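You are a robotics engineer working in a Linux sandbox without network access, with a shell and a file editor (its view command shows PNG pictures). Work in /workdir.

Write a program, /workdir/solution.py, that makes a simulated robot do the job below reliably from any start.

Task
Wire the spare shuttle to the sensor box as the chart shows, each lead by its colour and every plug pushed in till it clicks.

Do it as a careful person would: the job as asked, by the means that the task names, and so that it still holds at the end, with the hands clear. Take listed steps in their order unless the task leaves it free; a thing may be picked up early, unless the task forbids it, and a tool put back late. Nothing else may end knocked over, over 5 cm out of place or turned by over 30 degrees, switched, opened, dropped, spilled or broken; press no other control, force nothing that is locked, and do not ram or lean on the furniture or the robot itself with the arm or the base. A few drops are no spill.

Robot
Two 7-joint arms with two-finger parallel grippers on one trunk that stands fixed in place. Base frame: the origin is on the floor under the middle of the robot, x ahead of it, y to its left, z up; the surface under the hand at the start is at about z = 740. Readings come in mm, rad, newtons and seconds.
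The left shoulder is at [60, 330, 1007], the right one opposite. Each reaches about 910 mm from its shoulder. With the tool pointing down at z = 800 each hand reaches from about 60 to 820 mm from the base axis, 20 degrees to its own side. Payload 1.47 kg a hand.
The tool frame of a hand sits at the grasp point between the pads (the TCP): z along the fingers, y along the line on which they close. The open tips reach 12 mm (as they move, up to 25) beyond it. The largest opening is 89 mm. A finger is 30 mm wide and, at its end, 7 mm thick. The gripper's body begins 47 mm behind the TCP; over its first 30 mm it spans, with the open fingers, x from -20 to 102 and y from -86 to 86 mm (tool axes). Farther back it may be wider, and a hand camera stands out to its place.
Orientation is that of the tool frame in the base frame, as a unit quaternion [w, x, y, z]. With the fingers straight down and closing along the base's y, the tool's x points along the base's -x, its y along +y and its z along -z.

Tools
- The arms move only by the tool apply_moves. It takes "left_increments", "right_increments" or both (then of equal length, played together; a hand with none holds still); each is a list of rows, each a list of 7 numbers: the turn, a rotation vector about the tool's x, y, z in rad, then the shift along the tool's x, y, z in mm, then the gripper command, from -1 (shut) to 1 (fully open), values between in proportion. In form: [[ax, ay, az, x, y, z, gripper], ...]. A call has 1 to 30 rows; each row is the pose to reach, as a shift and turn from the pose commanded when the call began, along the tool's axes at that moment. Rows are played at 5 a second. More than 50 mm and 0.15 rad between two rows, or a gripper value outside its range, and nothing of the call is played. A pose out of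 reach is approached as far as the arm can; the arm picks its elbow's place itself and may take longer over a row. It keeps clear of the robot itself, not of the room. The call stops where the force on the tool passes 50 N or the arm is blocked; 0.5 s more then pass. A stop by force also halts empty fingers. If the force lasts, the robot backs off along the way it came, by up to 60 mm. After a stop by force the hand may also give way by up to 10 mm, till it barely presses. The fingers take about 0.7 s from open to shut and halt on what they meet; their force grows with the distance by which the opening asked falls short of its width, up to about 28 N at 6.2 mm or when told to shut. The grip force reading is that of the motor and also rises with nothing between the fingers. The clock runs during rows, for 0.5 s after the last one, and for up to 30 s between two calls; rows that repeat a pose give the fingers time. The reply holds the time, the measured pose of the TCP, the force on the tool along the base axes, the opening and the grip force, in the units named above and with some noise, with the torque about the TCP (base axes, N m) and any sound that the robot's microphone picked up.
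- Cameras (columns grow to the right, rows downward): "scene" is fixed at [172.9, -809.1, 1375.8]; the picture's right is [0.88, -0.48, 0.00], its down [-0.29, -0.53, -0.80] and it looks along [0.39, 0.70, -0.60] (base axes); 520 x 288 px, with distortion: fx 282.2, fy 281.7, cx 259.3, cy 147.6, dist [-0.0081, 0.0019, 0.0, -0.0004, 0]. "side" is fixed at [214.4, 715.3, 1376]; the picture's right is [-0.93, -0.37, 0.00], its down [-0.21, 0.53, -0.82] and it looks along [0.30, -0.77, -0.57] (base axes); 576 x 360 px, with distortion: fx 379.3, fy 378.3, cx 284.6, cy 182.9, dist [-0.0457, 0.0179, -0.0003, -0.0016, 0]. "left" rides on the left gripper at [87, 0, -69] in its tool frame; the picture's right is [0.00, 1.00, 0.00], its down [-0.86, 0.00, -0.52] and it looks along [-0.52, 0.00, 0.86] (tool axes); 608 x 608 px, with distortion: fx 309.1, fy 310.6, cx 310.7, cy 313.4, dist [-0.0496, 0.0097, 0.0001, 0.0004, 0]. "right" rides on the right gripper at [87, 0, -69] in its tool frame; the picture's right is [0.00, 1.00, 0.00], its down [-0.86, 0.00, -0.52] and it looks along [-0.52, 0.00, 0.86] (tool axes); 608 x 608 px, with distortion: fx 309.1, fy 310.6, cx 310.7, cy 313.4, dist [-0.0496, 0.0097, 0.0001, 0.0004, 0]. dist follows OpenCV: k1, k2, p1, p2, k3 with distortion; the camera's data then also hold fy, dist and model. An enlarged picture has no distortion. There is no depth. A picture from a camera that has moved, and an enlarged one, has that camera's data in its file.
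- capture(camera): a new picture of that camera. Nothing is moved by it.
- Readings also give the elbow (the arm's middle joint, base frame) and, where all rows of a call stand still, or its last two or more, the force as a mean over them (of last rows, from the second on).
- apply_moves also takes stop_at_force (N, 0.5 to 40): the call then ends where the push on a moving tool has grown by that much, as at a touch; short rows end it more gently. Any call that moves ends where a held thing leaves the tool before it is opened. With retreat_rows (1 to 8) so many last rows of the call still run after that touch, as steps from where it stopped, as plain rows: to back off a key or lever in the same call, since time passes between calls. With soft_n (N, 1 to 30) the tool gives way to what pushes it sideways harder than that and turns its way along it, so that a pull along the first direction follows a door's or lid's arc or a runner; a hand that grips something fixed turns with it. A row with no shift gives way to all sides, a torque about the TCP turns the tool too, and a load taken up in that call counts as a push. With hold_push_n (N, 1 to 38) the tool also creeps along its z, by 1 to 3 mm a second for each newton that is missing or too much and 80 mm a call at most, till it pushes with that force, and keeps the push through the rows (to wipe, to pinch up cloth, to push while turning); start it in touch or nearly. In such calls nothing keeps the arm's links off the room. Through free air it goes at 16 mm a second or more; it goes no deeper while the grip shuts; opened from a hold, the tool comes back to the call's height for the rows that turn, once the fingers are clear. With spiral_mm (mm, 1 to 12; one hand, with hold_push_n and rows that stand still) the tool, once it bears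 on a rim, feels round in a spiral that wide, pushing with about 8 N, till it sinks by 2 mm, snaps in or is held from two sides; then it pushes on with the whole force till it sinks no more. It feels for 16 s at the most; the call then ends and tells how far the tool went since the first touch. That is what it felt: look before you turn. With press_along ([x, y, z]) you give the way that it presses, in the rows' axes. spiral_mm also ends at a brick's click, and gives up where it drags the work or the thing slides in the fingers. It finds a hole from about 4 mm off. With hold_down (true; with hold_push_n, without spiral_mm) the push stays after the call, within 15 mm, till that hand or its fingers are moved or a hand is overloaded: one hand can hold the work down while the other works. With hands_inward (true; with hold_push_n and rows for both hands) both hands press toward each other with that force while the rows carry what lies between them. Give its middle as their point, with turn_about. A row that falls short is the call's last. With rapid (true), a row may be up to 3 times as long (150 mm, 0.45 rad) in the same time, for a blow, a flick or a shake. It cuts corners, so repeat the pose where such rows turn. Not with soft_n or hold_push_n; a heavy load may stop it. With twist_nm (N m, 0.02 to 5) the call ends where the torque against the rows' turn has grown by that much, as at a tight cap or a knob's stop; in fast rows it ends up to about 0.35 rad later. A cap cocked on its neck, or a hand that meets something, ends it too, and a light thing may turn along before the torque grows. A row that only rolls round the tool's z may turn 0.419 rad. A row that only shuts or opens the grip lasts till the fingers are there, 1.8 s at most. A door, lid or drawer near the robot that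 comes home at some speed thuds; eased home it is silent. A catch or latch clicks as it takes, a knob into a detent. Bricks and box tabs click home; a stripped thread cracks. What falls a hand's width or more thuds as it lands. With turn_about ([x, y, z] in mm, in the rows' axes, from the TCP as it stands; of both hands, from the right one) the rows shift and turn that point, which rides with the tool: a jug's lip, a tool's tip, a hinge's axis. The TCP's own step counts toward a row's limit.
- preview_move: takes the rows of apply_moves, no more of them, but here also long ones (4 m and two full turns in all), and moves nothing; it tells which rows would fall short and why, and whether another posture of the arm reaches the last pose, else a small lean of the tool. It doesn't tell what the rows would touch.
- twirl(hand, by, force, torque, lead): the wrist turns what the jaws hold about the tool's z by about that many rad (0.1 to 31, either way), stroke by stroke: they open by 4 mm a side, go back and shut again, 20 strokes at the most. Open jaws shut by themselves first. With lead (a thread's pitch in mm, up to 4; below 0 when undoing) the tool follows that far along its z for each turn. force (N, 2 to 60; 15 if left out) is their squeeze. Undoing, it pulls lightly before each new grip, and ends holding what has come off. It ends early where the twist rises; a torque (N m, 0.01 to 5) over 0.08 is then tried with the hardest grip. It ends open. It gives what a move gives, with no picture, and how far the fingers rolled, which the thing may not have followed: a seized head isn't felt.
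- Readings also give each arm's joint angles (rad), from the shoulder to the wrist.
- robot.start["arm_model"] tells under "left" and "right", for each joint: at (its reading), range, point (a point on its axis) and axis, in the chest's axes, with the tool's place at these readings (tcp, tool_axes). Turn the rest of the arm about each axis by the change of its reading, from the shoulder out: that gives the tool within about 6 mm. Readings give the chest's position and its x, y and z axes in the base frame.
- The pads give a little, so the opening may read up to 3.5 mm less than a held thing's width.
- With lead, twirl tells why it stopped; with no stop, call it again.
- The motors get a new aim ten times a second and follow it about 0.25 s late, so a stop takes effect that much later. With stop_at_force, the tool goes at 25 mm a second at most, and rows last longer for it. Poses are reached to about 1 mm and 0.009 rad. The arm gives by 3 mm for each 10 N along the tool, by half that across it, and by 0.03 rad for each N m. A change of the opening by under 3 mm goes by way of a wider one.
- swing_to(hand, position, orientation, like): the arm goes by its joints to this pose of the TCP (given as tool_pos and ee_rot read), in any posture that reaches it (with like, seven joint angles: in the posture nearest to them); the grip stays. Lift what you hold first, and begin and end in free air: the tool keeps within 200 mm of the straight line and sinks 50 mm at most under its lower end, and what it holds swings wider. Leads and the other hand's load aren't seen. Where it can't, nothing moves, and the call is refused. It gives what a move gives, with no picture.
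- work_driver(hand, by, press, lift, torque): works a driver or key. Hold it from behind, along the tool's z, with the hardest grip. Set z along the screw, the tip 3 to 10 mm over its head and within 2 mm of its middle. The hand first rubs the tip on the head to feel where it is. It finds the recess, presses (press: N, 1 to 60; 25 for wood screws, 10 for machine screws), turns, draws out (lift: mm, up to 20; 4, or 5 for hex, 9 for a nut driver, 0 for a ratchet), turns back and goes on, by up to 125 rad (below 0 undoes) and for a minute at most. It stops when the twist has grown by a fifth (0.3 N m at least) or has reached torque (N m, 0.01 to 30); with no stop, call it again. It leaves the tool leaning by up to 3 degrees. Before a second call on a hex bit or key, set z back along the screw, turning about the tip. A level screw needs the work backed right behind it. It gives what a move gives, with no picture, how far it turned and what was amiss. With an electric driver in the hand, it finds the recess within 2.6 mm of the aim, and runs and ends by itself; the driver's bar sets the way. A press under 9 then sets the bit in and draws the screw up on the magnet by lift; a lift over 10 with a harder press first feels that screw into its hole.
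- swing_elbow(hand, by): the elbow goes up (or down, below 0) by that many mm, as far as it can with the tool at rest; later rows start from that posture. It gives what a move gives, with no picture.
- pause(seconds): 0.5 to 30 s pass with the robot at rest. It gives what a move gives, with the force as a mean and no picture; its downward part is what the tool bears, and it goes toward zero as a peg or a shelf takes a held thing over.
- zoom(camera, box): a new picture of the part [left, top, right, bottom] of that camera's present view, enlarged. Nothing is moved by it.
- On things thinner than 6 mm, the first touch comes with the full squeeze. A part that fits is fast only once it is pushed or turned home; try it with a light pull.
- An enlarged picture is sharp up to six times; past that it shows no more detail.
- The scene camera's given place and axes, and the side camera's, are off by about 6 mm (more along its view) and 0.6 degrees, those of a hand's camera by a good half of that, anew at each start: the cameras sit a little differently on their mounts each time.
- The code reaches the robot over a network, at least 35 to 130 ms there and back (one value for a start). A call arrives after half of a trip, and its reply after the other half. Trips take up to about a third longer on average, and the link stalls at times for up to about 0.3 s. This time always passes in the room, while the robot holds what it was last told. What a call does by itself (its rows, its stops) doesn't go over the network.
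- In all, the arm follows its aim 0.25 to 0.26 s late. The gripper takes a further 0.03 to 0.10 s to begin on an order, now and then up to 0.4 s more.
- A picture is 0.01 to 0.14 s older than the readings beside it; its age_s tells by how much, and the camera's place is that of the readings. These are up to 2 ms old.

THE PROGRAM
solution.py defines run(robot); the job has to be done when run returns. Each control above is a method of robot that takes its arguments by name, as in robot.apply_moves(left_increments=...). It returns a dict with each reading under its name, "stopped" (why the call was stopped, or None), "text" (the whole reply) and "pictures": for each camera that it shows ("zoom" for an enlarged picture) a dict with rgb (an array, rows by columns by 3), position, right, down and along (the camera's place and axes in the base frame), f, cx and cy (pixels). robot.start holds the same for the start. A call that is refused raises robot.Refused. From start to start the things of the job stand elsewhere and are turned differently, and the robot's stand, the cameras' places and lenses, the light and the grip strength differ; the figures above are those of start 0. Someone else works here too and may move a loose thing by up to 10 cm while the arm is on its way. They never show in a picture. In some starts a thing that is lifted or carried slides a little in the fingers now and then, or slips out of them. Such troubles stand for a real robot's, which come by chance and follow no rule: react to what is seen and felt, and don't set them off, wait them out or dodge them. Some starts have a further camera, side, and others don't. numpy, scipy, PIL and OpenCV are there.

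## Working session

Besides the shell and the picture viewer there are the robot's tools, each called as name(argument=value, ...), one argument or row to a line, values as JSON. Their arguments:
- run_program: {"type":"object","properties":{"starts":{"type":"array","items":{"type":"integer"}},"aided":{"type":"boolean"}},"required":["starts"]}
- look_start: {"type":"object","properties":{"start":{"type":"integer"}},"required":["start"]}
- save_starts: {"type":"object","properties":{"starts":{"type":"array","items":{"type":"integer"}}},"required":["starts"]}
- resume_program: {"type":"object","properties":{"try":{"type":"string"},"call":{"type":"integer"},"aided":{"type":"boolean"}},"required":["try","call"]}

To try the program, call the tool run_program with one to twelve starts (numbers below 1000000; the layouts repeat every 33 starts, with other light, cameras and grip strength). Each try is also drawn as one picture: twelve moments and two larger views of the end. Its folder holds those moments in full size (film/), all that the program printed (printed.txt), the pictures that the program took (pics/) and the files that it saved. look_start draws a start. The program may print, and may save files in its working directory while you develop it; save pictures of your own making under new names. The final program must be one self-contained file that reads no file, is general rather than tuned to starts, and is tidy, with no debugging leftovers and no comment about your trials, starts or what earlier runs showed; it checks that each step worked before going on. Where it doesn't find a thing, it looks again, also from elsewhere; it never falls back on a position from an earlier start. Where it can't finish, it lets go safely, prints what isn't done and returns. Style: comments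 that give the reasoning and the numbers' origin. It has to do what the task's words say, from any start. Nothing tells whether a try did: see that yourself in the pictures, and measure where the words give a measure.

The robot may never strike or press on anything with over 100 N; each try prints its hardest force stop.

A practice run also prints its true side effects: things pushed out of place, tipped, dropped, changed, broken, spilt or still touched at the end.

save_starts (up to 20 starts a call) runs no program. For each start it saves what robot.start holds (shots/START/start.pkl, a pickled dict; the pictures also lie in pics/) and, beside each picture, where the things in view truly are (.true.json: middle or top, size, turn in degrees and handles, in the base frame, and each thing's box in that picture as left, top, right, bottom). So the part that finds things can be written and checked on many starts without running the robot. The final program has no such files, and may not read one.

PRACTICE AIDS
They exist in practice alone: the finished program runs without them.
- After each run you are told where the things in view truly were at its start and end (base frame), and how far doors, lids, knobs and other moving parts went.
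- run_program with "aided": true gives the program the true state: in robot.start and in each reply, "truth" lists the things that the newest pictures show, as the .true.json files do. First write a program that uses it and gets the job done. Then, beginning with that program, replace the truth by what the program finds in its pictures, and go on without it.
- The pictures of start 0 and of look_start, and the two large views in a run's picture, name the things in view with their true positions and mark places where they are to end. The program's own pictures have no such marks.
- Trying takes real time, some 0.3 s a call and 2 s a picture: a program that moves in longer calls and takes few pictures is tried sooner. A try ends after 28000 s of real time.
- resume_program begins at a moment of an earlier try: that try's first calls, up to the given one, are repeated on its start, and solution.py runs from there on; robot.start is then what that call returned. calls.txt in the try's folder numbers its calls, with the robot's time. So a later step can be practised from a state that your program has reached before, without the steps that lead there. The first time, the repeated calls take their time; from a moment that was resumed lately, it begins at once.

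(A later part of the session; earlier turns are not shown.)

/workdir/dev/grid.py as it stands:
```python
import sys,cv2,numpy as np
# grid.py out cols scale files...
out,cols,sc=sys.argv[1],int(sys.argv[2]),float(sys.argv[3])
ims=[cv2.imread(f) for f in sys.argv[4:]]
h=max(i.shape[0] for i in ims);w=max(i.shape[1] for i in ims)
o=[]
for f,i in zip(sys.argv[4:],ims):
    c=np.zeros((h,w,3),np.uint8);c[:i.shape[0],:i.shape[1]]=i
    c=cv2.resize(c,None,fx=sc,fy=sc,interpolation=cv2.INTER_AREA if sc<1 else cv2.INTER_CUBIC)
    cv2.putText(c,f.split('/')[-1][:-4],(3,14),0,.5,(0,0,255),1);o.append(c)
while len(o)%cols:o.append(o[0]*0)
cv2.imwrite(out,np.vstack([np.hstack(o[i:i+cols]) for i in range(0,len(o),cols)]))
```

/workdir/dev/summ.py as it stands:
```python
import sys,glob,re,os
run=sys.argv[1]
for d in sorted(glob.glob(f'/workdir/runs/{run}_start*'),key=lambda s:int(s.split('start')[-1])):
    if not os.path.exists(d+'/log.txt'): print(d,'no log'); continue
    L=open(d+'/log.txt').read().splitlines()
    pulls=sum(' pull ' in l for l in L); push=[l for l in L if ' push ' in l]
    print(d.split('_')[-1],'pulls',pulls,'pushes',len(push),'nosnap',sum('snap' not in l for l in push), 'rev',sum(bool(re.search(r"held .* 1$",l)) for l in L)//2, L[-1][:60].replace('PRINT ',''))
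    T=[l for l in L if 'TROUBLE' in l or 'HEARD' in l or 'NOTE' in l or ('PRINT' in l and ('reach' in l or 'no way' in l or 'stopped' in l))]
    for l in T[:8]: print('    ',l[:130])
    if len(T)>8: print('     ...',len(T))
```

run_program(
  starts=[66,67,68,71,75,77,78,79,81,82,83,84],
)

```text
start 66: the program ran to its end; ended at 663 s after 376 calls; force stops 0; side effects: none; picture: runs/029_start66/film.png
truly, at the start (base frame, mm): yellow lead middle [442.0, -60.0, 743.0]; yellow plug middle [586.0, -12.0, 747.0], turned -97.0 degrees; yellow plug middle [571.0, -139.0, 747.0], turned -97.0 degrees; blue lead middle [457.0, 321.0, 743.0]; blue plug middle [601.0, 369.0, 747.0], turned -96.0 degrees; blue plug middle [587.0, 242.0, 747.0], turned -96.0 degrees; orange lead middle [430.0, -321.0, 743.0]; orange plug middle [500.0, -186.0, 747.0], turned -53.0 degrees; orange plug middle [578.0, -288.0, 747.0], turned -53.0 degrees; black lead middle [348.0, -1.0, 740.0]; black plug middle [480.0, 69.0, 747.0], turned -90.0 degrees; black plug middle [490.0, -58.0, 747.0], turned -87.0 degrees; green lead middle [370.0, -481.0, 741.0]; green plug middle [460.0, -357.0, 748.0], turned -61.0 degrees; green plug middle [521.0, -470.0, 747.0], turned -61.0 degrees
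truly, at the end (base frame, mm): yellow lead middle [546.0, -134.0, 758.0]; yellow plug middle [669.0, 0.0, 780.0], turned -90.0 degrees; yellow plug middle [670.0, -275.0, 780.0], turned -90.0 degrees; blue lead middle [544.0, 88.0, 759.0]; blue plug middle [669.0, 220.0, 780.0], turned -90.0 degrees; blue plug middle [669.0, -40.0, 780.0], turned -90.0 degrees; orange lead middle [546.0, -217.0, 759.0]; orange plug middle [670.0, -80.0, 780.0], turned -90.0 degrees; orange plug middle [670.0, -355.0, 780.0], turned -90.0 degrees; black lead middle [541.0, -3.0, 758.0]; black plug middle [669.0, 120.0, 780.0], turned -90.0 degrees; black plug middle [670.0, -120.0, 780.0], turned -90.0 degrees; green lead middle [546.0, -300.0, 757.0]; green plug middle [669.0, -160.0, 779.0], turned -90.0 degrees; green plug middle [670.0, -435.0, 780.0], turned -90.0 degrees
all ten plugs are in

start 67: the program ran to its end; ended at 721 s after 433 calls; force stops 0; side effects: none; picture: runs/029_start67/film.png
truly, at the start (base frame, mm): yellow lead middle [458.0, 103.0, 743.0]; yellow plug middle [608.0, 126.0, 747.0], turned -106.0 degrees; yellow plug middle [572.0, 3.0, 747.0], turned -106.0 degrees; blue lead middle [491.0, 417.0, 743.0]; blue plug middle [631.0, 477.0, 747.0], turned -92.0 degrees; blue plug middle [627.0, 349.0, 747.0], turned -92.0 degrees; orange lead middle [491.0, 50.0, 744.0]; orange plug middle [643.0, 39.0, 747.0], turned -119.0 degrees; orange plug middle [580.0, -72.0, 747.0], turned -119.0 degrees; black lead middle [407.0, 280.0, 743.0]; black plug middle [556.0, 310.0, 747.0], turned -104.0 degrees; black plug middle [526.0, 186.0, 747.0], turned -104.0 degrees; green lead middle [387.0, -331.0, 743.0]; green plug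 middle [484.0, -215.0, 747.0], turned -65.0 degrees; green plug middle [539.0, -330.0, 747.0], turned -65.0 degrees
truly, at the end (base frame, mm): yellow lead middle [547.0, 9.0, 758.0]; yellow plug middle [669.0, 150.0, 780.0], turned -90.0 degrees; yellow plug middle [669.0, -125.0, 780.0], turned -90.0 degrees; blue lead middle [544.0, 238.0, 759.0]; blue plug middle [669.0, 370.0, 780.0], turned -90.0 degrees; blue plug middle [669.0, 110.0, 780.0], turned -90.0 degrees; orange lead middle [547.0, -70.0, 757.0]; orange plug middle [669.0, 70.0, 780.0], turned -90.0 degrees; orange plug middle [669.0, -205.0, 780.0], turned -90.0 degrees; black lead middle [541.0, 147.0, 758.0]; black plug middle [669.0, 270.0, 780.0], turned -90.0 degrees; black plug middle [669.0, 30.0, 780.0], turned -90.0 degrees; green lead middle [547.0, -151.0, 759.0]; green plug middle [669.0, -10.0, 780.0], turned -90.0 degrees; green plug middle [669.0, -285.0, 780.0], turned -90.0 degrees
all ten plugs are in

start 68: the program ran to its end; ended at 808 s after 491 calls; force stops 0; side effects: none; picture: runs/029_start68/film.png
truly, at the start (base frame, mm): yellow lead middle [469.0, 7.0, 744.0]; yellow plug middle [599.0, 85.0, 747.0], turned -84.0 degrees; yellow plug middle [613.0, -42.0, 747.0], turned -84.0 degrees; blue lead middle [356.0, 418.0, 740.0]; blue plug middle [502.0, 455.0, 747.0], turned -100.0 degrees; blue plug middle [480.0, 336.0, 747.0], turned -97.0 degrees; orange lead middle [452.0, -93.0, 743.0]; orange plug middle [556.0, 19.0, 747.0], turned -68.0 degrees; orange plug middle [604.0, -100.0, 747.0], turned -68.0 degrees; black lead middle [481.0, 250.0, 743.0]; black plug middle [599.0, 346.0, 747.0], turned -76.0 degrees; black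 plug middle [631.0, 222.0, 747.0], turned -76.0 degrees; green lead middle [449.0, -240.0, 743.0]; green plug middle [581.0, -163.0, 747.0], turned -85.0 degrees; green plug middle [593.0, -291.0, 747.0], turned -85.0 degrees
truly, at the end (base frame, mm): yellow lead middle [546.0, 60.0, 759.0]; yellow plug middle [669.0, 200.0, 780.0], turned -90.0 degrees; yellow plug middle [669.0, -75.0, 780.0], turned -90.0 degrees; blue lead middle [544.0, 288.0, 757.0]; blue plug middle [669.0, 420.0, 780.0], turned -90.0 degrees; blue plug middle [669.0, 160.0, 780.0], turned -90.0 degrees; orange lead middle [547.0, -12.0, 758.0]; orange plug middle [669.0, 120.0, 780.0], turned -89.0 degrees; orange plug middle [669.0, -155.0, 780.0], turned -90.0 degrees; black lead middle [542.0, 200.0, 758.0]; black plug middle [669.0, 320.0, 780.0], turned -90.0 degrees; black plug middle [669.0, 80.0, 780.0], turned -90.0 degrees; green lead middle [546.0, -98.0, 759.0]; green plug middle [669.0, 40.0, 780.0], turned -90.0 degrees; green plug middle [670.0, -235.0, 780.0], turned -90.0 degrees
all ten plugs are in

start 71: the program ran to its end; ended at 646 s after 381 calls; force stops 0; side effects: none; picture: runs/029_start71/film.png
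truly, at the start (base frame, mm): yellow lead middle [427.0, -43.0, 744.0]; yellow plug middle [551.0, 24.0, 747.0], turned -86.0 degrees; yellow plug middle [579.0, -88.0, 747.0], turned -85.0 degrees; blue lead middle [401.0, 231.0, 743.0]; blue plug middle [548.0, 270.0, 747.0], turned -100.0 degrees; blue plug middle [525.0, 144.0, 747.0], turned -100.0 degrees; orange lead middle [333.0, -119.0, 742.0]; orange plug middle [443.0, -15.0, 748.0], turned -68.0 degrees; orange plug middle [484.0, -134.0, 747.0], turned -73.0 degrees; black lead middle [358.0, 69.0, 743.0]; black plug middle [450.0, 192.0, 748.0], turned -57.0 degrees; black plug middle [506.0, 82.0, 747.0], turned -60.0 degrees; green lead middle [324.0, -412.0, 742.0]; green plug middle [445.0, -320.0, 747.0], turned -77.0 degrees; green plug middle [473.0, -444.0, 747.0], turned -77.0 degrees
truly, at the end (base frame, mm): yellow lead middle [505.0, -115.0, 759.0]; yellow plug middle [619.0, 50.0, 780.0], turned -90.0 degrees; yellow plug middle [620.0, -225.0, 780.0], turned -90.0 degrees; blue lead middle [494.0, 141.0, 759.0]; blue plug middle [619.0, 270.0, 780.0], turned -90.0 degrees; blue plug middle [619.0, 10.0, 780.0], turned -90.0 degrees; orange lead middle [499.0, -168.0, 757.0]; orange plug middle [619.0, -30.0, 780.0], turned -90.0 degrees; orange plug middle [620.0, -305.0, 780.0], turned -90.0 degrees; black lead middle [491.0, 48.0, 758.0]; black plug middle [619.0, 170.0, 780.0], turned -89.0 degrees; black plug middle [620.0, -70.0, 780.0], turned -90.0 degrees; green lead middle [505.0, -219.0, 763.0]; green plug middle [620.0, -110.0, 780.0], turned -90.0 degrees; green plug middle [620.0, -385.0, 780.0], turned -90.0 degrees
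all ten plugs are in

start 75: the program ran to its end; ended at 760 s after 447 calls; force stops 0; side effects: none; picture: runs/029_start75/film.png
truly, at the start (base frame, mm): yellow lead middle [347.0, -30.0, 744.0]; yellow plug middle [491.0, 44.0, 747.0], turned -83.0 degrees; yellow plug middle [476.0, -85.0, 747.0], turned -82.0 degrees; blue lead middle [281.0, 215.0, 742.0]; blue plug middle [413.0, 290.0, 747.0], turned -85.0 degrees; blue plug middle [423.0, 164.0, 747.0], turned -85.0 degrees; orange lead middle [288.0, -173.0, 743.0]; orange plug middle [380.0, -54.0, 748.0], turned -61.0 degrees; orange plug middle [447.0, -175.0, 747.0], turned -71.0 degrees; black lead middle [402.0, 67.0, 743.0]; black plug middle [550.0, 101.0, 747.0], turned -101.0 degrees; black plug middle [523.0, -24.0, 747.0], turned -100.0 degrees; green lead middle [353.0, -325.0, 743.0]; green plug middle [503.0, -357.0, 747.0], turned -128.0 degrees; green plug middle [424.0, -459.0, 747.0], turned -127.0 degrees
truly, at the end (base frame, mm): yellow lead middle [447.0, -87.0, 758.0]; yellow plug middle [569.0, 50.0, 780.0], turned -90.0 degrees; yellow plug middle [569.0, -225.0, 780.0], turned -90.0 degrees; blue lead middle [444.0, 138.0, 759.0]; blue plug middle [569.0, 270.0, 780.0], turned -90.0 degrees; blue plug middle [569.0, 10.0, 780.0], turned -90.0 degrees; orange lead middle [447.0, -170.0, 757.0]; orange plug middle [570.0, -30.0, 780.0], turned -90.0 degrees; orange plug middle [570.0, -305.0, 780.0], turned -90.0 degrees; black lead middle [441.0, 55.0, 758.0]; black plug middle [569.0, 170.0, 780.0], turned -90.0 degrees; black plug middle [569.0, -70.0, 780.0], turned -90.0 degrees; green lead middle [446.0, -246.0, 759.0]; green plug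 middle [570.0, -110.0, 780.0], turned -90.0 degrees; green plug middle [570.0, -385.0, 780.0], turned -90.0 degrees
all ten plugs are in

start 77: the program ran to its end; ended at 687 s after 409 calls; force stops 0; side effects: none; picture: runs/029_start77/film.png
truly, at the start (base frame, mm): yellow lead middle [465.0, 54.0, 743.0]; yellow plug middle [593.0, 136.0, 747.0], turned -82.0 degrees; yellow plug middle [610.0, 9.0, 747.0], turned -82.0 degrees; blue lead middle [495.0, 504.0, 743.0]; blue plug middle [645.0, 524.0, 747.0], turned -107.0 degrees; orange lead middle [388.0, -12.0, 743.0]; orange plug middle [533.0, 31.0, 747.0], turned -98.0 degrees; orange plug middle [515.0, -94.0, 747.0], turned -99.0 degrees; black lead middle [452.0, 322.0, 743.0]; black plug middle [604.0, 326.0, 747.0], turned -113.0 degrees; black plug middle [554.0, 208.0, 747.0], turned -113.0 degrees; green lead middle [438.0, -234.0, 743.0]; green plug middle [554.0, -136.0, 747.0], turned -75.0 degrees; green plug middle [588.0, -259.0, 747.0], turned -75.0 degrees
truly, at the end (base frame, mm): yellow lead middle [546.0, 13.0, 757.0]; yellow plug middle [669.0, 150.0, 780.0], turned -90.0 degrees; yellow plug middle [669.0, -125.0, 780.0], turned -90.0 degrees; blue lead middle [544.0, 240.0, 758.0]; blue plug middle [669.0, 370.0, 780.0], turned -90.0 degrees; blue plug middle [669.0, 110.0, 780.0], turned -90.0 degrees; orange lead middle [546.0, -67.0, 757.0]; orange plug middle [669.0, 70.0, 780.0], turned -90.0 degrees; orange plug middle [669.0, -205.0, 780.0], turned -90.0 degrees; black lead middle [541.0, 149.0, 758.0]; black plug middle [669.0, 270.0, 780.0], turned -90.0 degrees; black plug middle [669.0, 30.0, 780.0], turned -90.0 degrees; green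 lead middle [546.0, -147.0, 758.0]; green plug middle [669.0, -10.0, 780.0], turned -90.0 degrees; green plug middle [670.0, -285.0, 780.0], turned -90.0 degrees
all ten plugs are in

start 78: the program ran to its end; ended at 696 s after 407 calls; force stops 0; side effects: none; picture: runs/029_start78/film.png
truly, at the start (base frame, mm): yellow lead middle [479.0, -51.0, 743.0]; yellow plug middle [622.0, -2.0, 747.0], turned -95.0 degrees; yellow plug middle [609.0, -129.0, 747.0], turned -95.0 degrees; blue lead middle [520.0, 484.0, 743.0]; blue plug middle [670.0, 458.0, 747.0], turned -125.0 degrees; blue plug middle [598.0, 353.0, 747.0], turned -125.0 degrees; orange lead middle [369.0, -53.0, 742.0]; orange plug middle [498.0, 28.0, 747.0], turned -82.0 degrees; orange plug middle [513.0, -97.0, 748.0], turned -83.0 degrees; black lead middle [460.0, 165.0, 743.0]; black plug middle [578.0, 261.0, 747.0], turned -76.0 degrees; black plug middle [610.0, 137.0, 747.0], turned -76.0 degrees; green lead middle [462.0, -305.0, 743.0]; green plug middle [598.0, -239.0, 747.0], turned -89.0 degrees; green plug middle [601.0, -367.0, 747.0], turned -89.0 degrees
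truly, at the end (base frame, mm): yellow lead middle [547.0, -39.0, 757.0]; yellow plug middle [669.0, 100.0, 780.0], turned -90.0 degrees; yellow plug middle [670.0, -175.0, 780.0], turned -90.0 degrees; blue lead middle [544.0, 189.0, 759.0]; blue plug middle [669.0, 320.0, 780.0], turned -90.0 degrees; blue plug middle [669.0, 60.0, 780.0], turned -90.0 degrees; orange lead middle [546.0, -119.0, 758.0]; orange plug middle [669.0, 20.0, 780.0], turned -90.0 degrees; orange plug middle [670.0, -255.0, 780.0], turned -90.0 degrees; black lead middle [541.0, 99.0, 758.0]; black plug middle [669.0, 220.0, 780.0], turned -90.0 degrees; black plug middle [669.0, -20.0, 780.0], turned -90.0 degrees; green lead middle [546.0, -195.0, 758.0]; green plug middle [669.0, -60.0, 780.0], turned -90.0 degrees; green plug middle [670.0, -335.0, 780.0], turned -90.0 degrees
all ten plugs are in

start 79: the program ran to its end; ended at 673 s after 407 calls; force stops 0; side effects: none; picture: runs/029_start79/film.png
truly, at the start (base frame, mm): yellow lead middle [345.0, 57.0, 743.0]; yellow plug middle [470.0, 142.0, 747.0], turned -86.0 degrees; yellow plug middle [492.0, 16.0, 747.0], turned -78.0 degrees; blue lead middle [269.0, 438.0, 742.0]; blue plug middle [418.0, 469.0, 747.0], turned -103.0 degrees; blue plug middle [390.0, 346.0, 747.0], turned -103.0 degrees; orange lead middle [355.0, -98.0, 746.0]; orange plug middle [423.0, 43.0, 748.0], turned -44.0 degrees; orange plug middle [495.0, -58.0, 748.0], turned -52.0 degrees; black lead middle [286.0, 178.0, 743.0]; black plug middle [429.0, 227.0, 747.0], turned -94.0 degrees; black plug middle [416.0, 100.0, 747.0], turned -93.0 degrees; green lead middle [383.0, -174.0, 743.0]; green plug middle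 [526.0, -123.0, 747.0], turned -95.0 degrees; green plug middle [515.0, -251.0, 747.0], turned -95.0 degrees
truly, at the end (base frame, mm): yellow lead middle [447.0, 9.0, 758.0]; yellow plug middle [569.0, 150.0, 780.0], turned -90.0 degrees; yellow plug middle [570.0, -125.0, 780.0], turned -90.0 degrees; blue lead middle [444.0, 239.0, 758.0]; blue plug middle [569.0, 370.0, 780.0], turned -90.0 degrees; blue plug middle [569.0, 110.0, 780.0], turned -90.0 degrees; orange lead middle [446.0, -69.0, 759.0]; orange plug middle [569.0, 70.0, 780.0], turned -90.0 degrees; orange plug middle [570.0, -205.0, 780.0], turned -90.0 degrees; black lead middle [441.0, 151.0, 758.0]; black plug middle [569.0, 270.0, 780.0], turned -90.0 degrees; black plug middle [569.0, 30.0, 780.0], turned -90.0 degrees; green lead middle [446.0, -149.0, 757.0]; green plug middle [569.0, -10.0, 780.0], turned -90.0 degrees; green plug middle [570.0, -285.0, 780.0], turned -90.0 degrees
all ten plugs are in

start 81: the program ran to its end; ended at 852 s after 487 calls; force stops 0; side effects: none; picture: runs/029_start81/film.png
truly, at the start (base frame, mm): yellow lead middle [343.0, 92.0, 744.0]; yellow plug middle [461.0, 188.0, 747.0], turned -76.0 degrees; yellow plug middle [492.0, 62.0, 747.0], turned -76.0 degrees; blue lead middle [269.0, 509.0, 741.0]; blue plug middle [420.0, 505.0, 747.0], turned -116.0 degrees; blue plug middle [365.0, 390.0, 747.0], turned -116.0 degrees; orange lead middle [270.0, 1.0, 742.0]; orange plug middle [358.0, 125.0, 747.0], turned -61.0 degrees; orange plug middle [421.0, 14.0, 747.0], turned -61.0 degrees; black lead middle [310.0, 199.0, 744.0]; black plug middle [434.0, 258.0, 747.0], turned -80.0 degrees; black plug middle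 [457.0, 133.0, 747.0], turned -80.0 degrees; green lead middle [262.0, -198.0, 741.0]; green plug middle [408.0, -158.0, 747.0], turned -99.0 degrees; green plug middle [388.0, -283.0, 747.0], turned -99.0 degrees
truly, at the end (base frame, mm): yellow lead middle [447.0, 61.0, 756.0]; yellow plug middle [569.0, 200.0, 780.0], turned -90.0 degrees; yellow plug middle [570.0, -75.0, 780.0], turned -90.0 degrees; blue lead middle [444.0, 291.0, 760.0]; blue plug middle [569.0, 420.0, 780.0], turned -90.0 degrees; blue plug middle [569.0, 160.0, 780.0], turned -90.0 degrees; orange lead middle [446.0, -20.0, 761.0]; orange plug middle [569.0, 120.0, 780.0], turned -90.0 degrees; orange plug middle [570.0, -155.0, 780.0], turned -90.0 degrees; black lead middle [445.0, 219.0, 758.0]; black plug middle [569.0, 320.0, 780.0], turned -90.0 degrees; black plug middle [569.0, 80.0, 780.0], turned -90.0 degrees; green lead middle [446.0, -98.0, 758.0]; green plug middle [569.0, 40.0, 780.0], turned -90.0 degrees; green plug middle [570.0, -235.0, 780.0], turned -90.0 degrees
all ten plugs are in

start 82: the program ran to its end; ended at 1207 s after 729 calls; force stops 0; side effects: none; picture: runs/029_start82/film.png
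truly, at the start (base frame, mm): yellow lead middle [495.0, -9.0, 743.0]; yellow plug middle [641.0, 45.0, 747.0], turned -98.0 degrees; yellow plug middle [623.0, -82.0, 747.0], turned -98.0 degrees; blue lead middle [499.0, 390.0, 743.0]; blue plug middle [646.0, 431.0, 747.0], turned -99.0 degrees; blue plug middle [625.0, 305.0, 747.0], turned -99.0 degrees; orange lead middle [439.0, -293.0, 744.0]; orange plug middle [521.0, -165.0, 747.0], turned -56.0 degrees; orange plug middle [591.0, -273.0, 747.0], turned -59.0 degrees; black lead middle [387.0, 166.0, 742.0]; black plug middle [538.0, 186.0, 747.0], turned -107.0 degrees; black plug middle [501.0, 64.0, 747.0], turned -107.0 degrees; green lead middle [489.0, -389.0, 744.0]; green plug middle [632.0, -341.0, 747.0], turned -92.0 degrees; green plug middle [621.0, -468.0, 747.0], turned -96.0 degrees
truly, at the end (base frame, mm): yellow lead middle [547.0, -90.0, 754.0]; yellow plug middle [669.0, 50.0, 779.0], turned -90.0 degrees; yellow plug middle [669.0, -224.0, 779.0], turned -91.0 degrees; blue lead middle [544.0, 141.0, 759.0]; blue plug middle [669.0, 270.0, 780.0], turned -90.0 degrees; blue plug middle [669.0, 10.0, 780.0], turned -90.0 degrees; orange lead middle [549.0, -165.0, 758.0]; orange plug middle [669.0, -29.0, 779.0], turned -93.0 degrees; orange plug middle [670.0, -305.0, 780.0], turned -90.0 degrees; black lead middle [632.0, 34.0, 773.0]; black plug middle [669.0, 169.0, 780.0], turned -86.0 degrees; black plug middle [669.0, -69.0, 781.0], turned -91.0 degrees; green lead middle [547.0, -243.0, 757.0]; green plug middle [669.0, -110.0, 779.0], turned -90.0 degrees; green plug middle [670.0, -385.0, 780.0], turned -90.0 degrees
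all ten plugs are in

start 83: the program ran to its end; ended at 732 s after 428 calls; force stops 0; side effects: none; picture: runs/029_start83/film.png
truly, at the start (base frame, mm): yellow lead middle [490.0, 176.0, 743.0]; yellow plug middle [602.0, 279.0, 747.0], turned -72.0 degrees; yellow plug middle [641.0, 157.0, 747.0], turned -72.0 degrees; blue lead middle [452.0, 448.0, 743.0]; blue plug middle [560.0, 555.0, 747.0], turned -70.0 degrees; blue plug middle [603.0, 435.0, 747.0], turned -70.0 degrees; orange lead middle [414.0, 47.0, 743.0]; orange plug middle [571.0, 99.0, 747.0], turned -111.0 degrees; orange plug middle [525.0, -20.0, 747.0], turned -111.0 degrees; black lead middle [344.0, 151.0, 738.0]; black plug middle [451.0, 260.0, 747.0], turned -70.0 degrees; black plug middle [495.0, 140.0, 748.0], turned -69.0 degrees; green lead middle [396.0, -258.0, 743.0]; green plug middle [508.0, -156.0, 747.0], turned -72.0 degrees; green plug middle [547.0, -277.0, 747.0], turned -72.0 degrees
truly, at the end (base frame, mm): yellow lead middle [546.0, 63.0, 758.0]; yellow plug middle [669.0, 200.0, 780.0], turned -90.0 degrees; yellow plug middle [669.0, -75.0, 780.0], turned -90.0 degrees; blue lead middle [544.0, 289.0, 759.0]; blue plug middle [669.0, 420.0, 780.0], turned -90.0 degrees; blue plug middle [669.0, 160.0, 780.0], turned -90.0 degrees; orange lead middle [552.0, -39.0, 757.0]; orange plug middle [669.0, 120.0, 780.0], turned -90.0 degrees; orange plug middle [669.0, -155.0, 780.0], turned -90.0 degrees; black lead middle [541.0, 198.0, 757.0]; black plug middle [669.0, 320.0, 780.0], turned -90.0 degrees; black plug middle [669.0, 80.0, 780.0], turned -90.0 degrees; green lead middle [546.0, -99.0, 759.0]; green plug middle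 [669.0, 40.0, 780.0], turned -90.0 degrees; green plug middle [669.0, -235.0, 780.0], turned -90.0 degrees
all ten plugs are in

start 84: the program ran to its end; ended at 735 s after 430 calls; force stops 0; side effects: none; picture: runs/029_start84/film.png
truly, at the start (base frame, mm): yellow lead middle [481.0, -9.0, 743.0]; yellow plug middle [552.0, 125.0, 747.0], turned -53.0 degrees; yellow plug middle [630.0, 24.0, 747.0], turned -53.0 degrees; blue lead middle [367.0, 439.0, 741.0]; blue plug middle [516.0, 463.0, 747.0], turned -105.0 degrees; blue plug middle [483.0, 339.0, 747.0], turned -104.0 degrees; orange lead middle [363.0, 65.0, 741.0]; orange plug middle [514.0, 68.0, 748.0], turned -115.0 degrees; orange plug middle [464.0, -50.0, 748.0], turned -113.0 degrees; black lead middle [446.0, 312.0, 744.0]; black plug middle [599.0, 292.0, 747.0], turned -123.0 degrees; black plug middle [527.0, 186.0, 747.0], turned -125.0 degrees; green lead middle [492.0, -174.0, 743.0]; green plug middle [634.0, -120.0, 747.0], turned -94.0 degrees; green plug middle [626.0, -247.0, 747.0], turned -94.0 degrees
truly, at the end (base frame, mm): yellow lead middle [547.0, 9.0, 756.0]; yellow plug middle [669.0, 150.0, 780.0], turned -90.0 degrees; yellow plug middle [669.0, -125.0, 780.0], turned -90.0 degrees; blue lead middle [543.0, 242.0, 757.0]; blue plug middle [669.0, 370.0, 780.0], turned -90.0 degrees; blue plug middle [669.0, 110.0, 779.0], turned -89.0 degrees; orange lead middle [546.0, -71.0, 757.0]; orange plug middle [669.0, 70.0, 780.0], turned -90.0 degrees; orange plug middle [669.0, -205.0, 780.0], turned -90.0 degrees; black lead middle [541.0, 147.0, 758.0]; black plug middle [669.0, 270.0, 780.0], turned -89.0 degrees; black plug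 middle [669.0, 30.0, 780.0], turned -90.0 degrees; green lead middle [546.0, -145.0, 759.0]; green plug middle [669.0, -10.0, 780.0], turned -90.0 degrees; green plug middle [669.0, -285.0, 780.0], turned -90.0 degrees
all ten plugs are in
```

```bash
cd /workdir && python3 dev/summ.py 029 | cut -c1-250; grep -E "SCENE|STEP|pull |TROUBLE|NOTE|HEARD|push" runs/029_start82/log.txt | cut -c1-170 | sed -n 1,200p | grep -v "push False" | cut -c1-150
```

```text
start66 pulls 1 pushes 10 nosnap 0 rev 0 [376 t663] all ten plugs are in
start67 pulls 3 pushes 10 nosnap 0 rev 0 [433 t721] all ten plugs are in
start68 pulls 5 pushes 10 nosnap 0 rev 0 [491 t808] all ten plugs are in
     [392 t638] TROUBLE the fingers are 0 mm apart, not on the black cable
start71 pulls 1 pushes 10 nosnap 0 rev 0 [381 t646] all ten plugs are in
start75 pulls 3 pushes 10 nosnap 0 rev 0 [447 t760] all ten plugs are in
start77 pulls 2 pushes 10 nosnap 0 rev 0 [409 t687] all ten plugs are in
start78 pulls 2 pushes 10 nosnap 0 rev 1 [407 t696] all ten plugs are in
start79 pulls 2 pushes 10 nosnap 0 rev 0 [407 t674] all ten plugs are in
start81 pulls 4 pushes 10 nosnap 0 rev 1 [487 t852] all ten plugs are in
     [215 t348] TROUBLE the blue plug sits badly in the fingers
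start82 pulls 13 pushes 10 nosnap 0 rev 1 [729 t1207] all ten plugs are in
     [334 t550] TROUBLE the green plug is no longer where it was seen
     [351 t570] TROUBLE the fingers met something 13 mm above the table
     [394 t643] TROUBLE the fingers met something 14 mm above the table
     [440 t718] TROUBLE the fingers met something 10 mm above the table
     [597 t993] TROUBLE the orange cable is no longer where it was seen
     [623 t1035] TROUBLE the orange cable is no longer where it was seen
     [649 t1072] TROUBLE the orange cable is no longer where it was seen
start83 pulls 3 pushes 10 nosnap 0 rev 0 [428 t732] all ten plugs are in
start84 pulls 2 pushes 11 nosnap 1 rev 0 [430 t735] all ten plugs are in
[57 t72] SCENE [] [('bla', 0.78)] 10
[57 t72] STEP orange 3 [ 516.8 -168. ] 33.7 1.0 ('right', 0, 0.7) 24 2
[86 t126] SCENE ['3'] [('bla', 0.81)] 9
[86 t126] STEP yellow 1 [639.2  46.2] -7.29 1.0 ('left', 0, 0.7) 24 2
[116 t174] SCENE ['1', '3'] [('bla', 0.72)] 8
[116 t174] STEP yellow HOME SENSOR [631.5 -88.7] -7.35 1.0 ('right', 0, 0.7) 24 2
[146 t227] SCENE ['1', '3', 'HOME SENSOR'] [] 7
[146 t227] STEP black 4 [496.1  66.8] -16.0 0.91 ('right', 0, 0.7) 24 2
[176 t282] SCENE ['1', '3', '4', 'HOME SENSOR'] [] 6
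[176 t282] STEP black VALVE BACK [ 550.8 -176.8] -85.3 0.95 None 24 2
[176 t282] pull black 4 [ 547.6 -140.9] -83.8 [601.8 -67.1] -114.97 right 0
[199 t325] SCENE ['1', '3', '4', 'HOME SENSOR'] [] 6
[199 t325] STEP black VALVE BACK [591.8 -94.3] -120.25 0.89 ('left', 1, 0.7) 24 2
[231 t388] SCENE ['1', '3', '4', 'HOME SENSOR', 'VALVE BACK'] [] 5
[231 t388] STEP green 5 [ 635.7 -337.3] -35.0 1.0 ('right', 0, 0.7) 24 2
[235 t393] STEP green END SENSOR [ 612.7 -471.7] -34.93 1.0 ('right', 0, 0.7) 24 2
[263 t440] SCENE ['1', '3', '4', 'END SENSOR', 'HOME SENSOR', 'VALVE BACK'] [] 4
[263 t440] STEP green 5 [ 654.9 -320.1] -38.0 1.0 ('right', 0, 0.7) 24 2
[267 t445] STEP green 5 [ 654.9 -320.1] -38.0 1.0 ('right', 0, 0.7) 16 4
[270 t448] STEP orange PART SENSOR [ 642.3 -293.6] -19.9 1.0 ('right', 0, 0.7) 24 2
[273 t451] STEP orange PART SENSOR [ 642.3 -293.6] -19.9 1.0 ('right', 0, 0.7) 16 4
[276 t454] pull orange 41 [ 479.1 -213.4] -54.4 [456.  -99.5] -46.18 right 0
[298 t494] SCENE ['1', '3', '4', 'END SENSOR', 'HOME SENSOR', 'VALVE BACK'] [] 4
[298 t494] STEP green 5 [ 637.4 -215.3] -29.0 1.0 ('right', 0, 0.7) 24 2
[302 t499] STEP green 5 [ 637.4 -215.3] -29.0 1.0 ('right', 0, 0.7) 16 4
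[305 t502] pull green 35 [ 489.4 -195.5] 23.2 [ 410.8 -308.5] 22.37 right 0
[327 t541] SCENE ['1', '3', '4', 'END SENSOR', 'HOME SENSOR', 'VALVE BACK'] [] 4
[327 t541] STEP green 5 [ 587.4 -290.2] -38.32 1.0 ('right', 0, 0.7) 24 2
[331 t546] STEP green 5 [ 587.4 -290.2] -38.32 1.0 ('right', 0, 0.7) 16 4
[334 t550] TROUBLE the green plug is no longer where it was seen
[343 t559] SCENE ['1', '3', '4', 'END SENSOR', 'HOME SENSOR', 'VALVE BACK'] [] 4
[343 t559] STEP green 5 [ 601.2 -280.8] -35.54 1.0 ('right', 0, 0.7) 16 4
[351 t570] TROUBLE the fingers met something 13 mm above the table
[363 t588] SCENE ['1', '3', '4', 'END SENSOR', 'HOME SENSOR', 'VALVE BACK'] [] 4
[363 t588] pull green 32 [ 467.6 -247.2] 20.37 [ 390.2 -343.6] 16.81 right 0
[386 t632] SCENE ['1', '3', '4', 'END SENSOR', 'HOME SENSOR', 'VALVE BACK'] [] 4
[386 t632] STEP green 5 [ 600.1 -318.9] -44.74 1.0 ('right', 0, 0.7) 16 4
[394 t643] TROUBLE the fingers met something 14 mm above the table
[406 t661] SCENE ['1', '3', '4', 'END SENSOR', 'HOME SENSOR', 'VALVE BACK'] [] 4
[406 t661] STEP orange PART SENSOR [ 586.3 -286.2] -13.19 1.0 ('right', 0, 0.7) 16 4
[410 t668] pull orange 32 [ 464.2 -210.7] -47.99 [ 419.9 -137.8] -41.72 right 0
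[432 t706] SCENE ['1', '3', '4', 'END SENSOR', 'HOME SENSOR', 'VALVE BACK'] [] 4
[432 t706] STEP green 5 [ 573.4 -227.9] -33.0 1.0 ('right', 0, 0.7) 16 4
[440 t718] TROUBLE the fingers met something 10 mm above the table
[452 t736] SCENE ['1', '3', '4', 'END SENSOR', 'HOME SENSOR', 'VALVE BACK'] [('gre', 0.67)] 4
[452 t736] STEP green 5 [ 579.3 -209.9] -23.0 0.67 ('right', 0, 0.7) 16 4
[456 t742] STEP orange PART SENSOR [ 551.6 -184.4] 8.5 0.93 ('right', 0, 0.7) 16 4
[459 t746] pull orange 21 [ 452.7 -169. ] -37.1 [ 349.1 -115.2] -18.87 right 0
[481 t787] SCENE ['1', '3', '4', 'END SENSOR', 'HOME SENSOR', 'VALVE BACK'] [] 4
[481 t787] STEP green 5 [ 477.  -156.8] -19.38 1.0 ('right', 0, 0.7) 16 4
[509 t838] SCENE ['1', '3', '4', '5', 'END SENSOR', 'HOME SENSOR', 'VALVE BACK'] [] 3
[509 t838] STEP orange PART SENSOR [643.  -74.9] 27.67 0.98 ('right', 0, 0.7) 24 2
[513 t843] STEP orange PART SENSOR [643.  -74.9] 27.67 0.98 ('right', 0, 0.7) 16 4
[516 t846] STEP blue 2 [621.7 305.8] -8.92 1.0 ('left', 0, 0.7) 24 2
[546 t908] SCENE ['1', '2', '3', '4', '5', 'END SENSOR', 'HOME SENSOR', 'VALVE BACK'] [] 2
[546 t908] STEP orange PART SENSOR [641.1 -75.2] 28.57 0.98 ('right', 0, 0.7) 24 2
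[550 t913] STEP orange PART SENSOR [641.1 -75.2] 28.57 0.98 ('right', 0, 0.7) 16 4
[553 t916] STEP blue VALVE OUT [671.1 398.2] 58.44 1.0 ('left', 0, 0.7) 24 2
[582 t968] SCENE ['1', '2', '3', '4', '5', 'END SENSOR', 'HOME SENSOR', 'VALVE BACK', 'VALVE OUT'] [] 1
[582 t968] STEP orange PART SENSOR [641.2 -75.6] 27.75 0.98 ('right', 0, 0.7) 24 2
[586 t974] STEP orange PART SENSOR [641.2 -75.6] 27.75 0.98 ('right', 0, 0.7) 16 4
[589 t977] STEP orange PART SENSOR [641.2 -75.6] 27.75 0.98 ('right', 0, 0.7) 16 9
[592 t980] pull orange 7 [ 600.6 -101. ] 34.95 [ 585.8 -179.8] 62.0 right -2
[597 t993] TROUBLE the orange cable is no longer where it was seen
[608 t1010] SCENE ['1', '2', '3', '4', '5', 'END SENSOR', 'HOME SENSOR', 'VALVE BACK', 'VALVE OUT'] [] 1
[608 t1010] STEP orange PART SENSOR [641.1 -75.7] 27.5 0.98 ('right', 0, 0.7) 24 2
[612 t1015] STEP orange PART SENSOR [641.1 -75.7] 27.5 0.98 ('right', 0, 0.7) 16 4
[615 t1018] STEP orange PART SENSOR [641.1 -75.7] 27.5 0.98 ('right', 0, 0.7) 16 9
[618 t1020] pull orange 11 [ 586.8 -109.4] 29.3 [ 567.5 -169.3] 51.81 right -2
[623 t1035] TROUBLE the orange cable is no longer where it was seen
[634 t1051] SCENE ['1', '2', '3', '4', '5', 'END SENSOR', 'HOME SENSOR', 'VALVE BACK', 'VALVE OUT'] [] 1
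[634 t1051] STEP orange PART SENSOR [641.3 -75.4] 27.67 0.98 ('right', 0, 0.7) 24 2
[638 t1056] STEP orange PART SENSOR [641.3 -75.4] 27.67 0.98 ('right', 0, 0.7) 16 4
[641 t1059] STEP orange PART SENSOR [641.3 -75.4] 27.67 0.98 ('right', 0, 0.7) 16 9
[644 t1062] pull orange 27 [ 529.4 -136.5] 18.07 [ 500.5 -235.2] 48.61 right -1
[649 t1072] TROUBLE the orange cable is no longer where it was seen
[660 t1086] SCENE ['1', '2', '3', '4', '5', 'END SENSOR', 'HOME SENSOR', 'VALVE BACK', 'VALVE OUT'] [] 1
[660 t1086] STEP orange PART SENSOR [641.  -75.5] 27.6 0.98 ('right', 0, 0.7) 16 4
[664 t1092] STEP orange PART SENSOR [641.  -75.5] 27.6 0.98 ('right', 0, 0.7) 16 9
[667 t1095] pull orange 15 [ 572.7 -116.9] 29.1 [532.3  48.6] -48.8 right 0
[670 t1101] pull orange 19 [ 558.9 -124.8] 25.8 [482.7  12.3] -29.03 right 0
[673 t1105] pull orange 23 [ 543.9 -130.5] 20.1 [ 412.9 -156.4] 19.53 right 0
[676 t1109] pull orange 32 [ 509.4 -138.3] -8.41 [394.2 -99.3] 5.49 right 0
[698 t1147] SCENE ['1', '2', '3', '4', '5', 'END SENSOR', 'HOME SENSOR', 'VALVE BACK', 'VALVE OUT'] [] 1
[698 t1147] STEP orange PART SENSOR [515.5 -56.7] 27.27 1.0 ('right', 0, 0.7) 16 4
[727 t1202] SCENE ['1', '2', '3', '4', '5', 'END SENSOR', 'HOME SENSOR', 'PART SENSOR', 'VALVE BACK', 'VALVE OUT'] [] 0
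```

```bash
cd /workdir && python3 dev/grid.py dev/g.png 3 0.68 runs/029_start82/map*.jpg
```

```text
(no output)
```

View /workdir/dev/g.png

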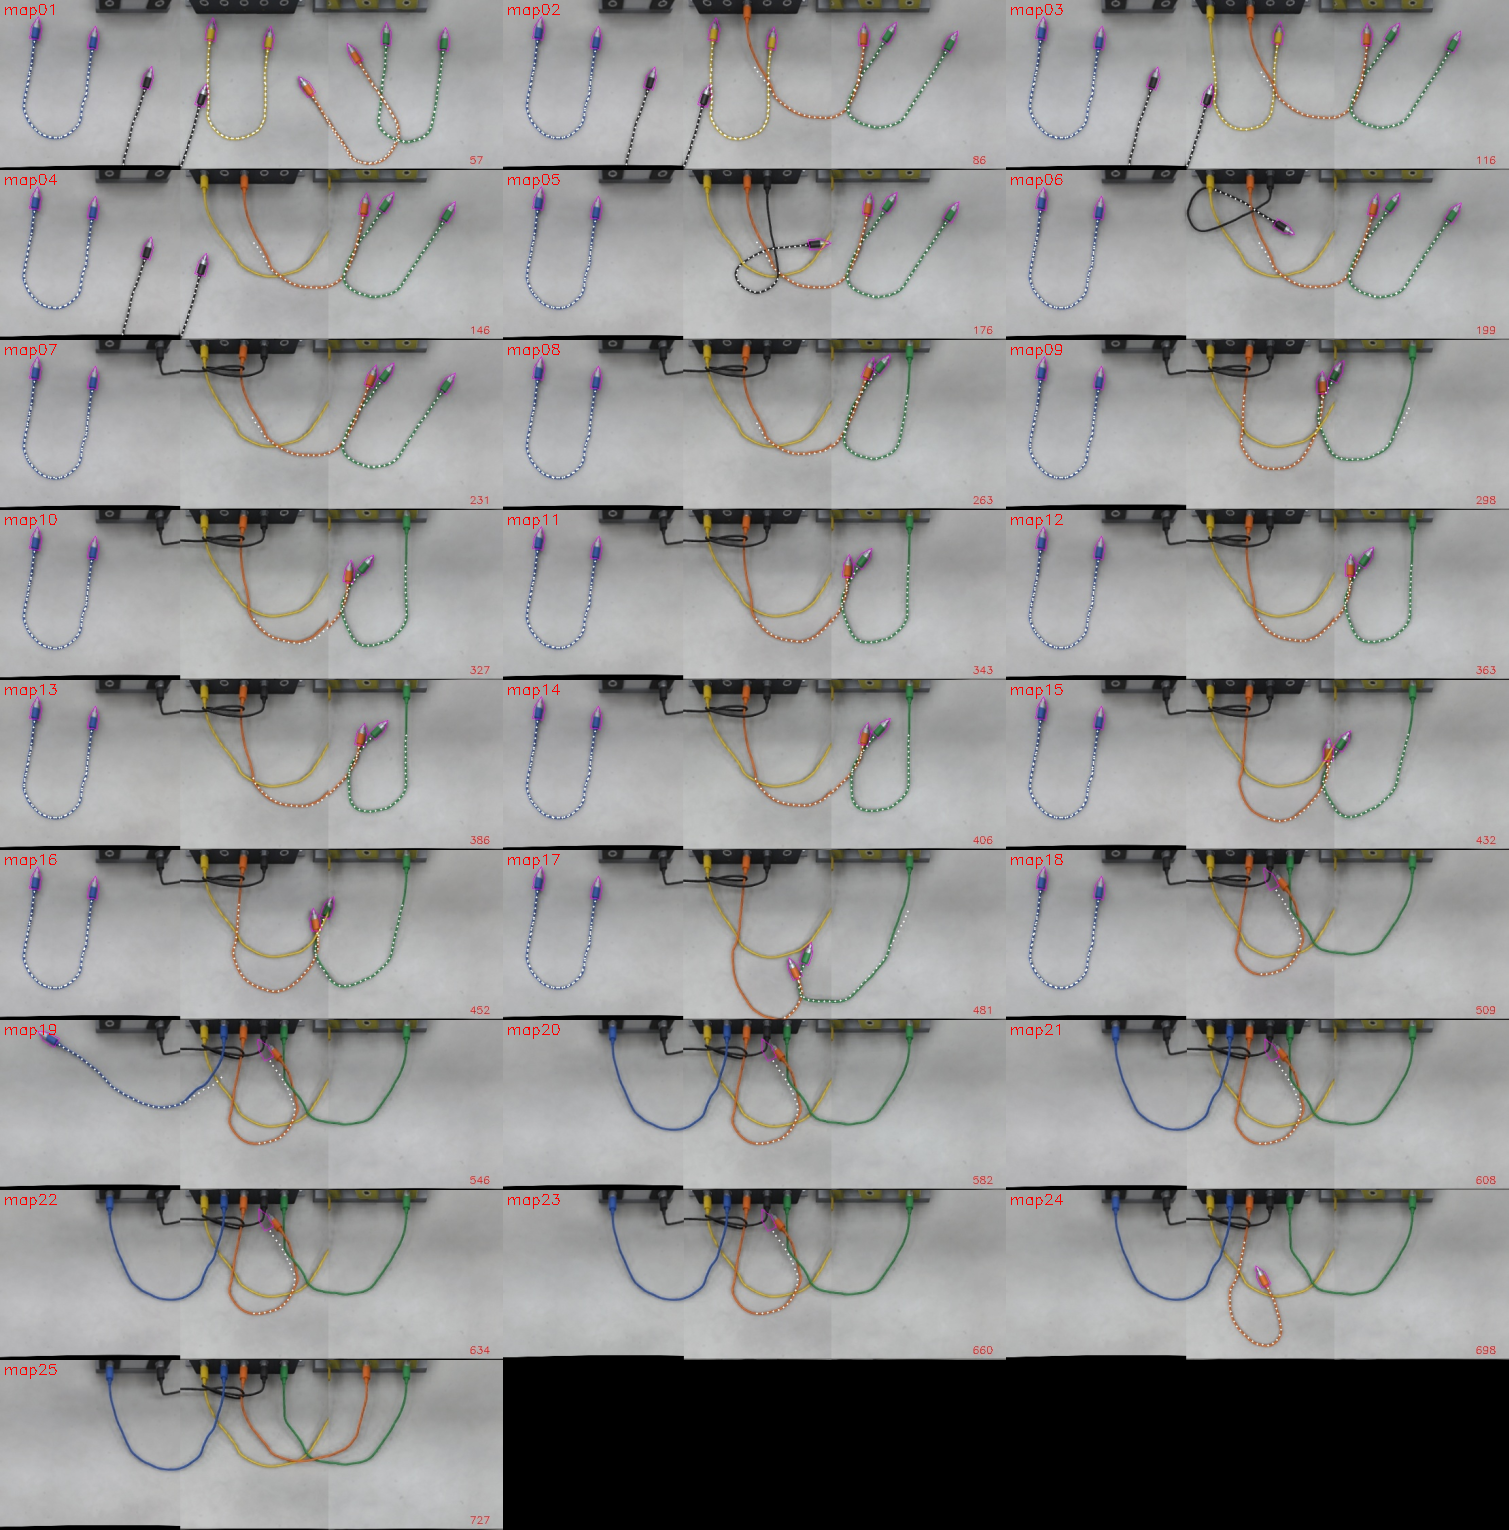

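```bash
cd /workdir && awk -F'[][ ]' '$2>=196 && $2<=262' runs/029_start81/log.txt | cut -c1-170; echo; awk -F'[][ ]' '$2>=375 && $2<=425' runs/029_start68/log.txt | cut -c1-170; echo; grep -B4 -A3 -E "push (False.*\] *$|hard|True)" runs/029_start84/log.txt | cut -c1-170; ls runs/029_start81/held*; grep -h -E "NOTE|HEARD" runs/029*/log.txt | cut -c1-150
```

```text
[204 t332] SCENE ['1', '4', '5', 'HOME SENSOR', 'VALVE BACK'] [] 5
[204 t332] harms {'ora>gre': 2.2, 'ora>blu': 0.2, 'gre>blu': 0.2}
[204 t332] STEP blue 2 [359.7 392.3] -26.11 1.0 ('left', 1, 0.7) 24 2
[208 t339] close [359.4 391.4] -25.91 1.0 0.0 0.0
[212 t346] descend 0.3 [-1.   0.5] True
[215 t348] held 14.7 11.8 0.65 [] 1
[215 t348] PRINT the blue plug sits badly in the fingers; looking again
[215 t348] TROUBLE the blue plug sits badly in the fingers
[229 t371] SCENE ['1', '4', '5', 'HOME SENSOR', 'VALVE BACK'] [] 5
[229 t371] harms {'ora>gre': 2.2, 'ora>blu': 0.2, 'gre>blu': 0.2}
[229 t371] plans 4 0.54
[229 t371] pull blue 4 [327.4 407.1] -26.41 [307.2 446.1] -46.41 left 2
[234 t383] cable [327.5 407.3  -0.5] [0. 0. 0. 0. 0. 0.]
[238 t390] descend 0.2 [ 0.2 -0.2] True
[240 t392] cable width 6.1
[241 t396] carry [-0.7  0.6  0.2] 6.1 False 
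[255 t423] SCENE ['1', '4', '5', 'HOME SENSOR', 'VALVE BACK'] [] 5
[255 t423] harms {'ora>gre': 2.1, 'ora>blu': 0.2, 'gre>blu': 0.2}
[255 t423] STEP blue 2 [329.9 424.4] -38.31 1.0 ('left', 1, 0.7) 24 2
[259 t430] close [329.9 423.4] -38.18 1.0 0.0 0.0

[376 t616] SCENE ['1', '2', '3', '5', 'END SENSOR', 'HOME SENSOR', 'PART SENSOR', 'VALVE BACK', 'VALVE OUT'] [] 1
[376 t616] harms {}
[376 t616] STEP black 4 [627.8 220.6] 14.25 0.99 ('left', 0, 0.7) 24 2
[380 t622] close [626.1 220.7] 14.45 0.96 390.99 0.0
[380 t622] plans None 2
[380 t622] STEP black 4 [627.8 220.6] 14.25 0.99 ('left', 0, 0.7) 16 4
[383 t625] close [625.9 220.6] 14.42 0.97 109.33 0.0
[383 t625] plans 29 1.84
[383 t625] pull black 29 [495.  195.2] -1.65 [436.8 217.8] 0.82 left 0
[386 t629] cable [495.  196.8  -0. ] [9.9 2.1 0.  0.  0.  0. ]
[390 t636] descend 3.8 [ 0.7 -0.1] True
[392 t638] cable width 0.0
[392 t638] PRINT the fingers are 0 mm apart, not on the black cable; looking again
[392 t638] TROUBLE the fingers are 0 mm apart, not on the black cable
[404 t658] SCENE ['1', '2', '3', '5', 'END SENSOR', 'HOME SENSOR', 'PART SENSOR', 'VALVE BACK', 'VALVE OUT'] [] 1
[404 t658] harms {}
[404 t658] STEP black 4 [627.4 221. ] 17.25 1.0 ('left', 0, 0.7) 24 2
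[408 t663] close [626.5 220.4] 16.94 0.97 397.11 2.45
[408 t663] plans None 2
[408 t663] STEP black 4 [627.4 221. ] 17.25 1.0 ('left', 0, 0.7) 16 4
[411 t666] close [626.4 220.4] 17.0 0.96 100.33 2.45
[411 t666] plans 33 2.39
[411 t666] pull black 33 [479.  196.7] -9.75 [420.4 223.5] -0.7 left 0
[414 t671] cable [479.1 197.6  -0.2] [0. 0. 0. 0. 0. 0.]
[418 t678] descend 0.4 [0.3 0.2] True
[420 t680] cable width 3.4
[421 t685] carry [ 0.2  0.9 -1.4] 3.4 False 

[317 t531] descend 5.0 [0.8 0.6] False
[319 t533] held 14.8 4.9 1.25 [] -1
[320 t544] carry [-0.9 -0.8 -1.2] 14.8 False 
[321 t544] held 14.8 5.5 1.05 [] -1
[326 t551] push False [ 6.3  0.2 -3.2] 
[327 t554] push hard [10.2  0.1 -2.5] snap
[338 t572] SCENE ['1', '2', '3', '4', 'END SENSOR', 'HOME SENSOR', 'PART SENSOR', 'VALVE BACK', 'VALVE OUT'] [] 1
[338 t572] harms {}
[338 t572] STEP green 5 [ 633.1 -120.5] -0.5 1.0 ('right', 0, 0.7) 24 2
runs/029_start81/held215.jpg
runs/029_start81/held266.jpg
runs/029_start81/held269.jpg
```

```bash
cd /workdir && python3 dev/grid.py dev/g.png 3 0.7 runs/029_start81/held*.jpg; grep -h " held " runs/02[349]*/log.txt | grep -E " 1$" | cut -c1-80
```

```text
[443 t721] held 15.1 1.9 0.7 [] 1
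[445 t735] held 15.1 1.6 0.75 [] 1
[354 t592] held 15.0 2.0 0.91 [] 1
[357 t610] held 15.0 2.0 0.71 [] 1
[215 t348] held 14.7 11.8 0.65 [] 1
[266 t439] held 14.7 1.4 0.68 [] 1
[269 t458] held 14.7 1.1 0.59 [] 1
[210 t342] held 14.9 2.4 1.0 [] 1
[213 t358] held 14.9 2.6 0.86 [] 1
```

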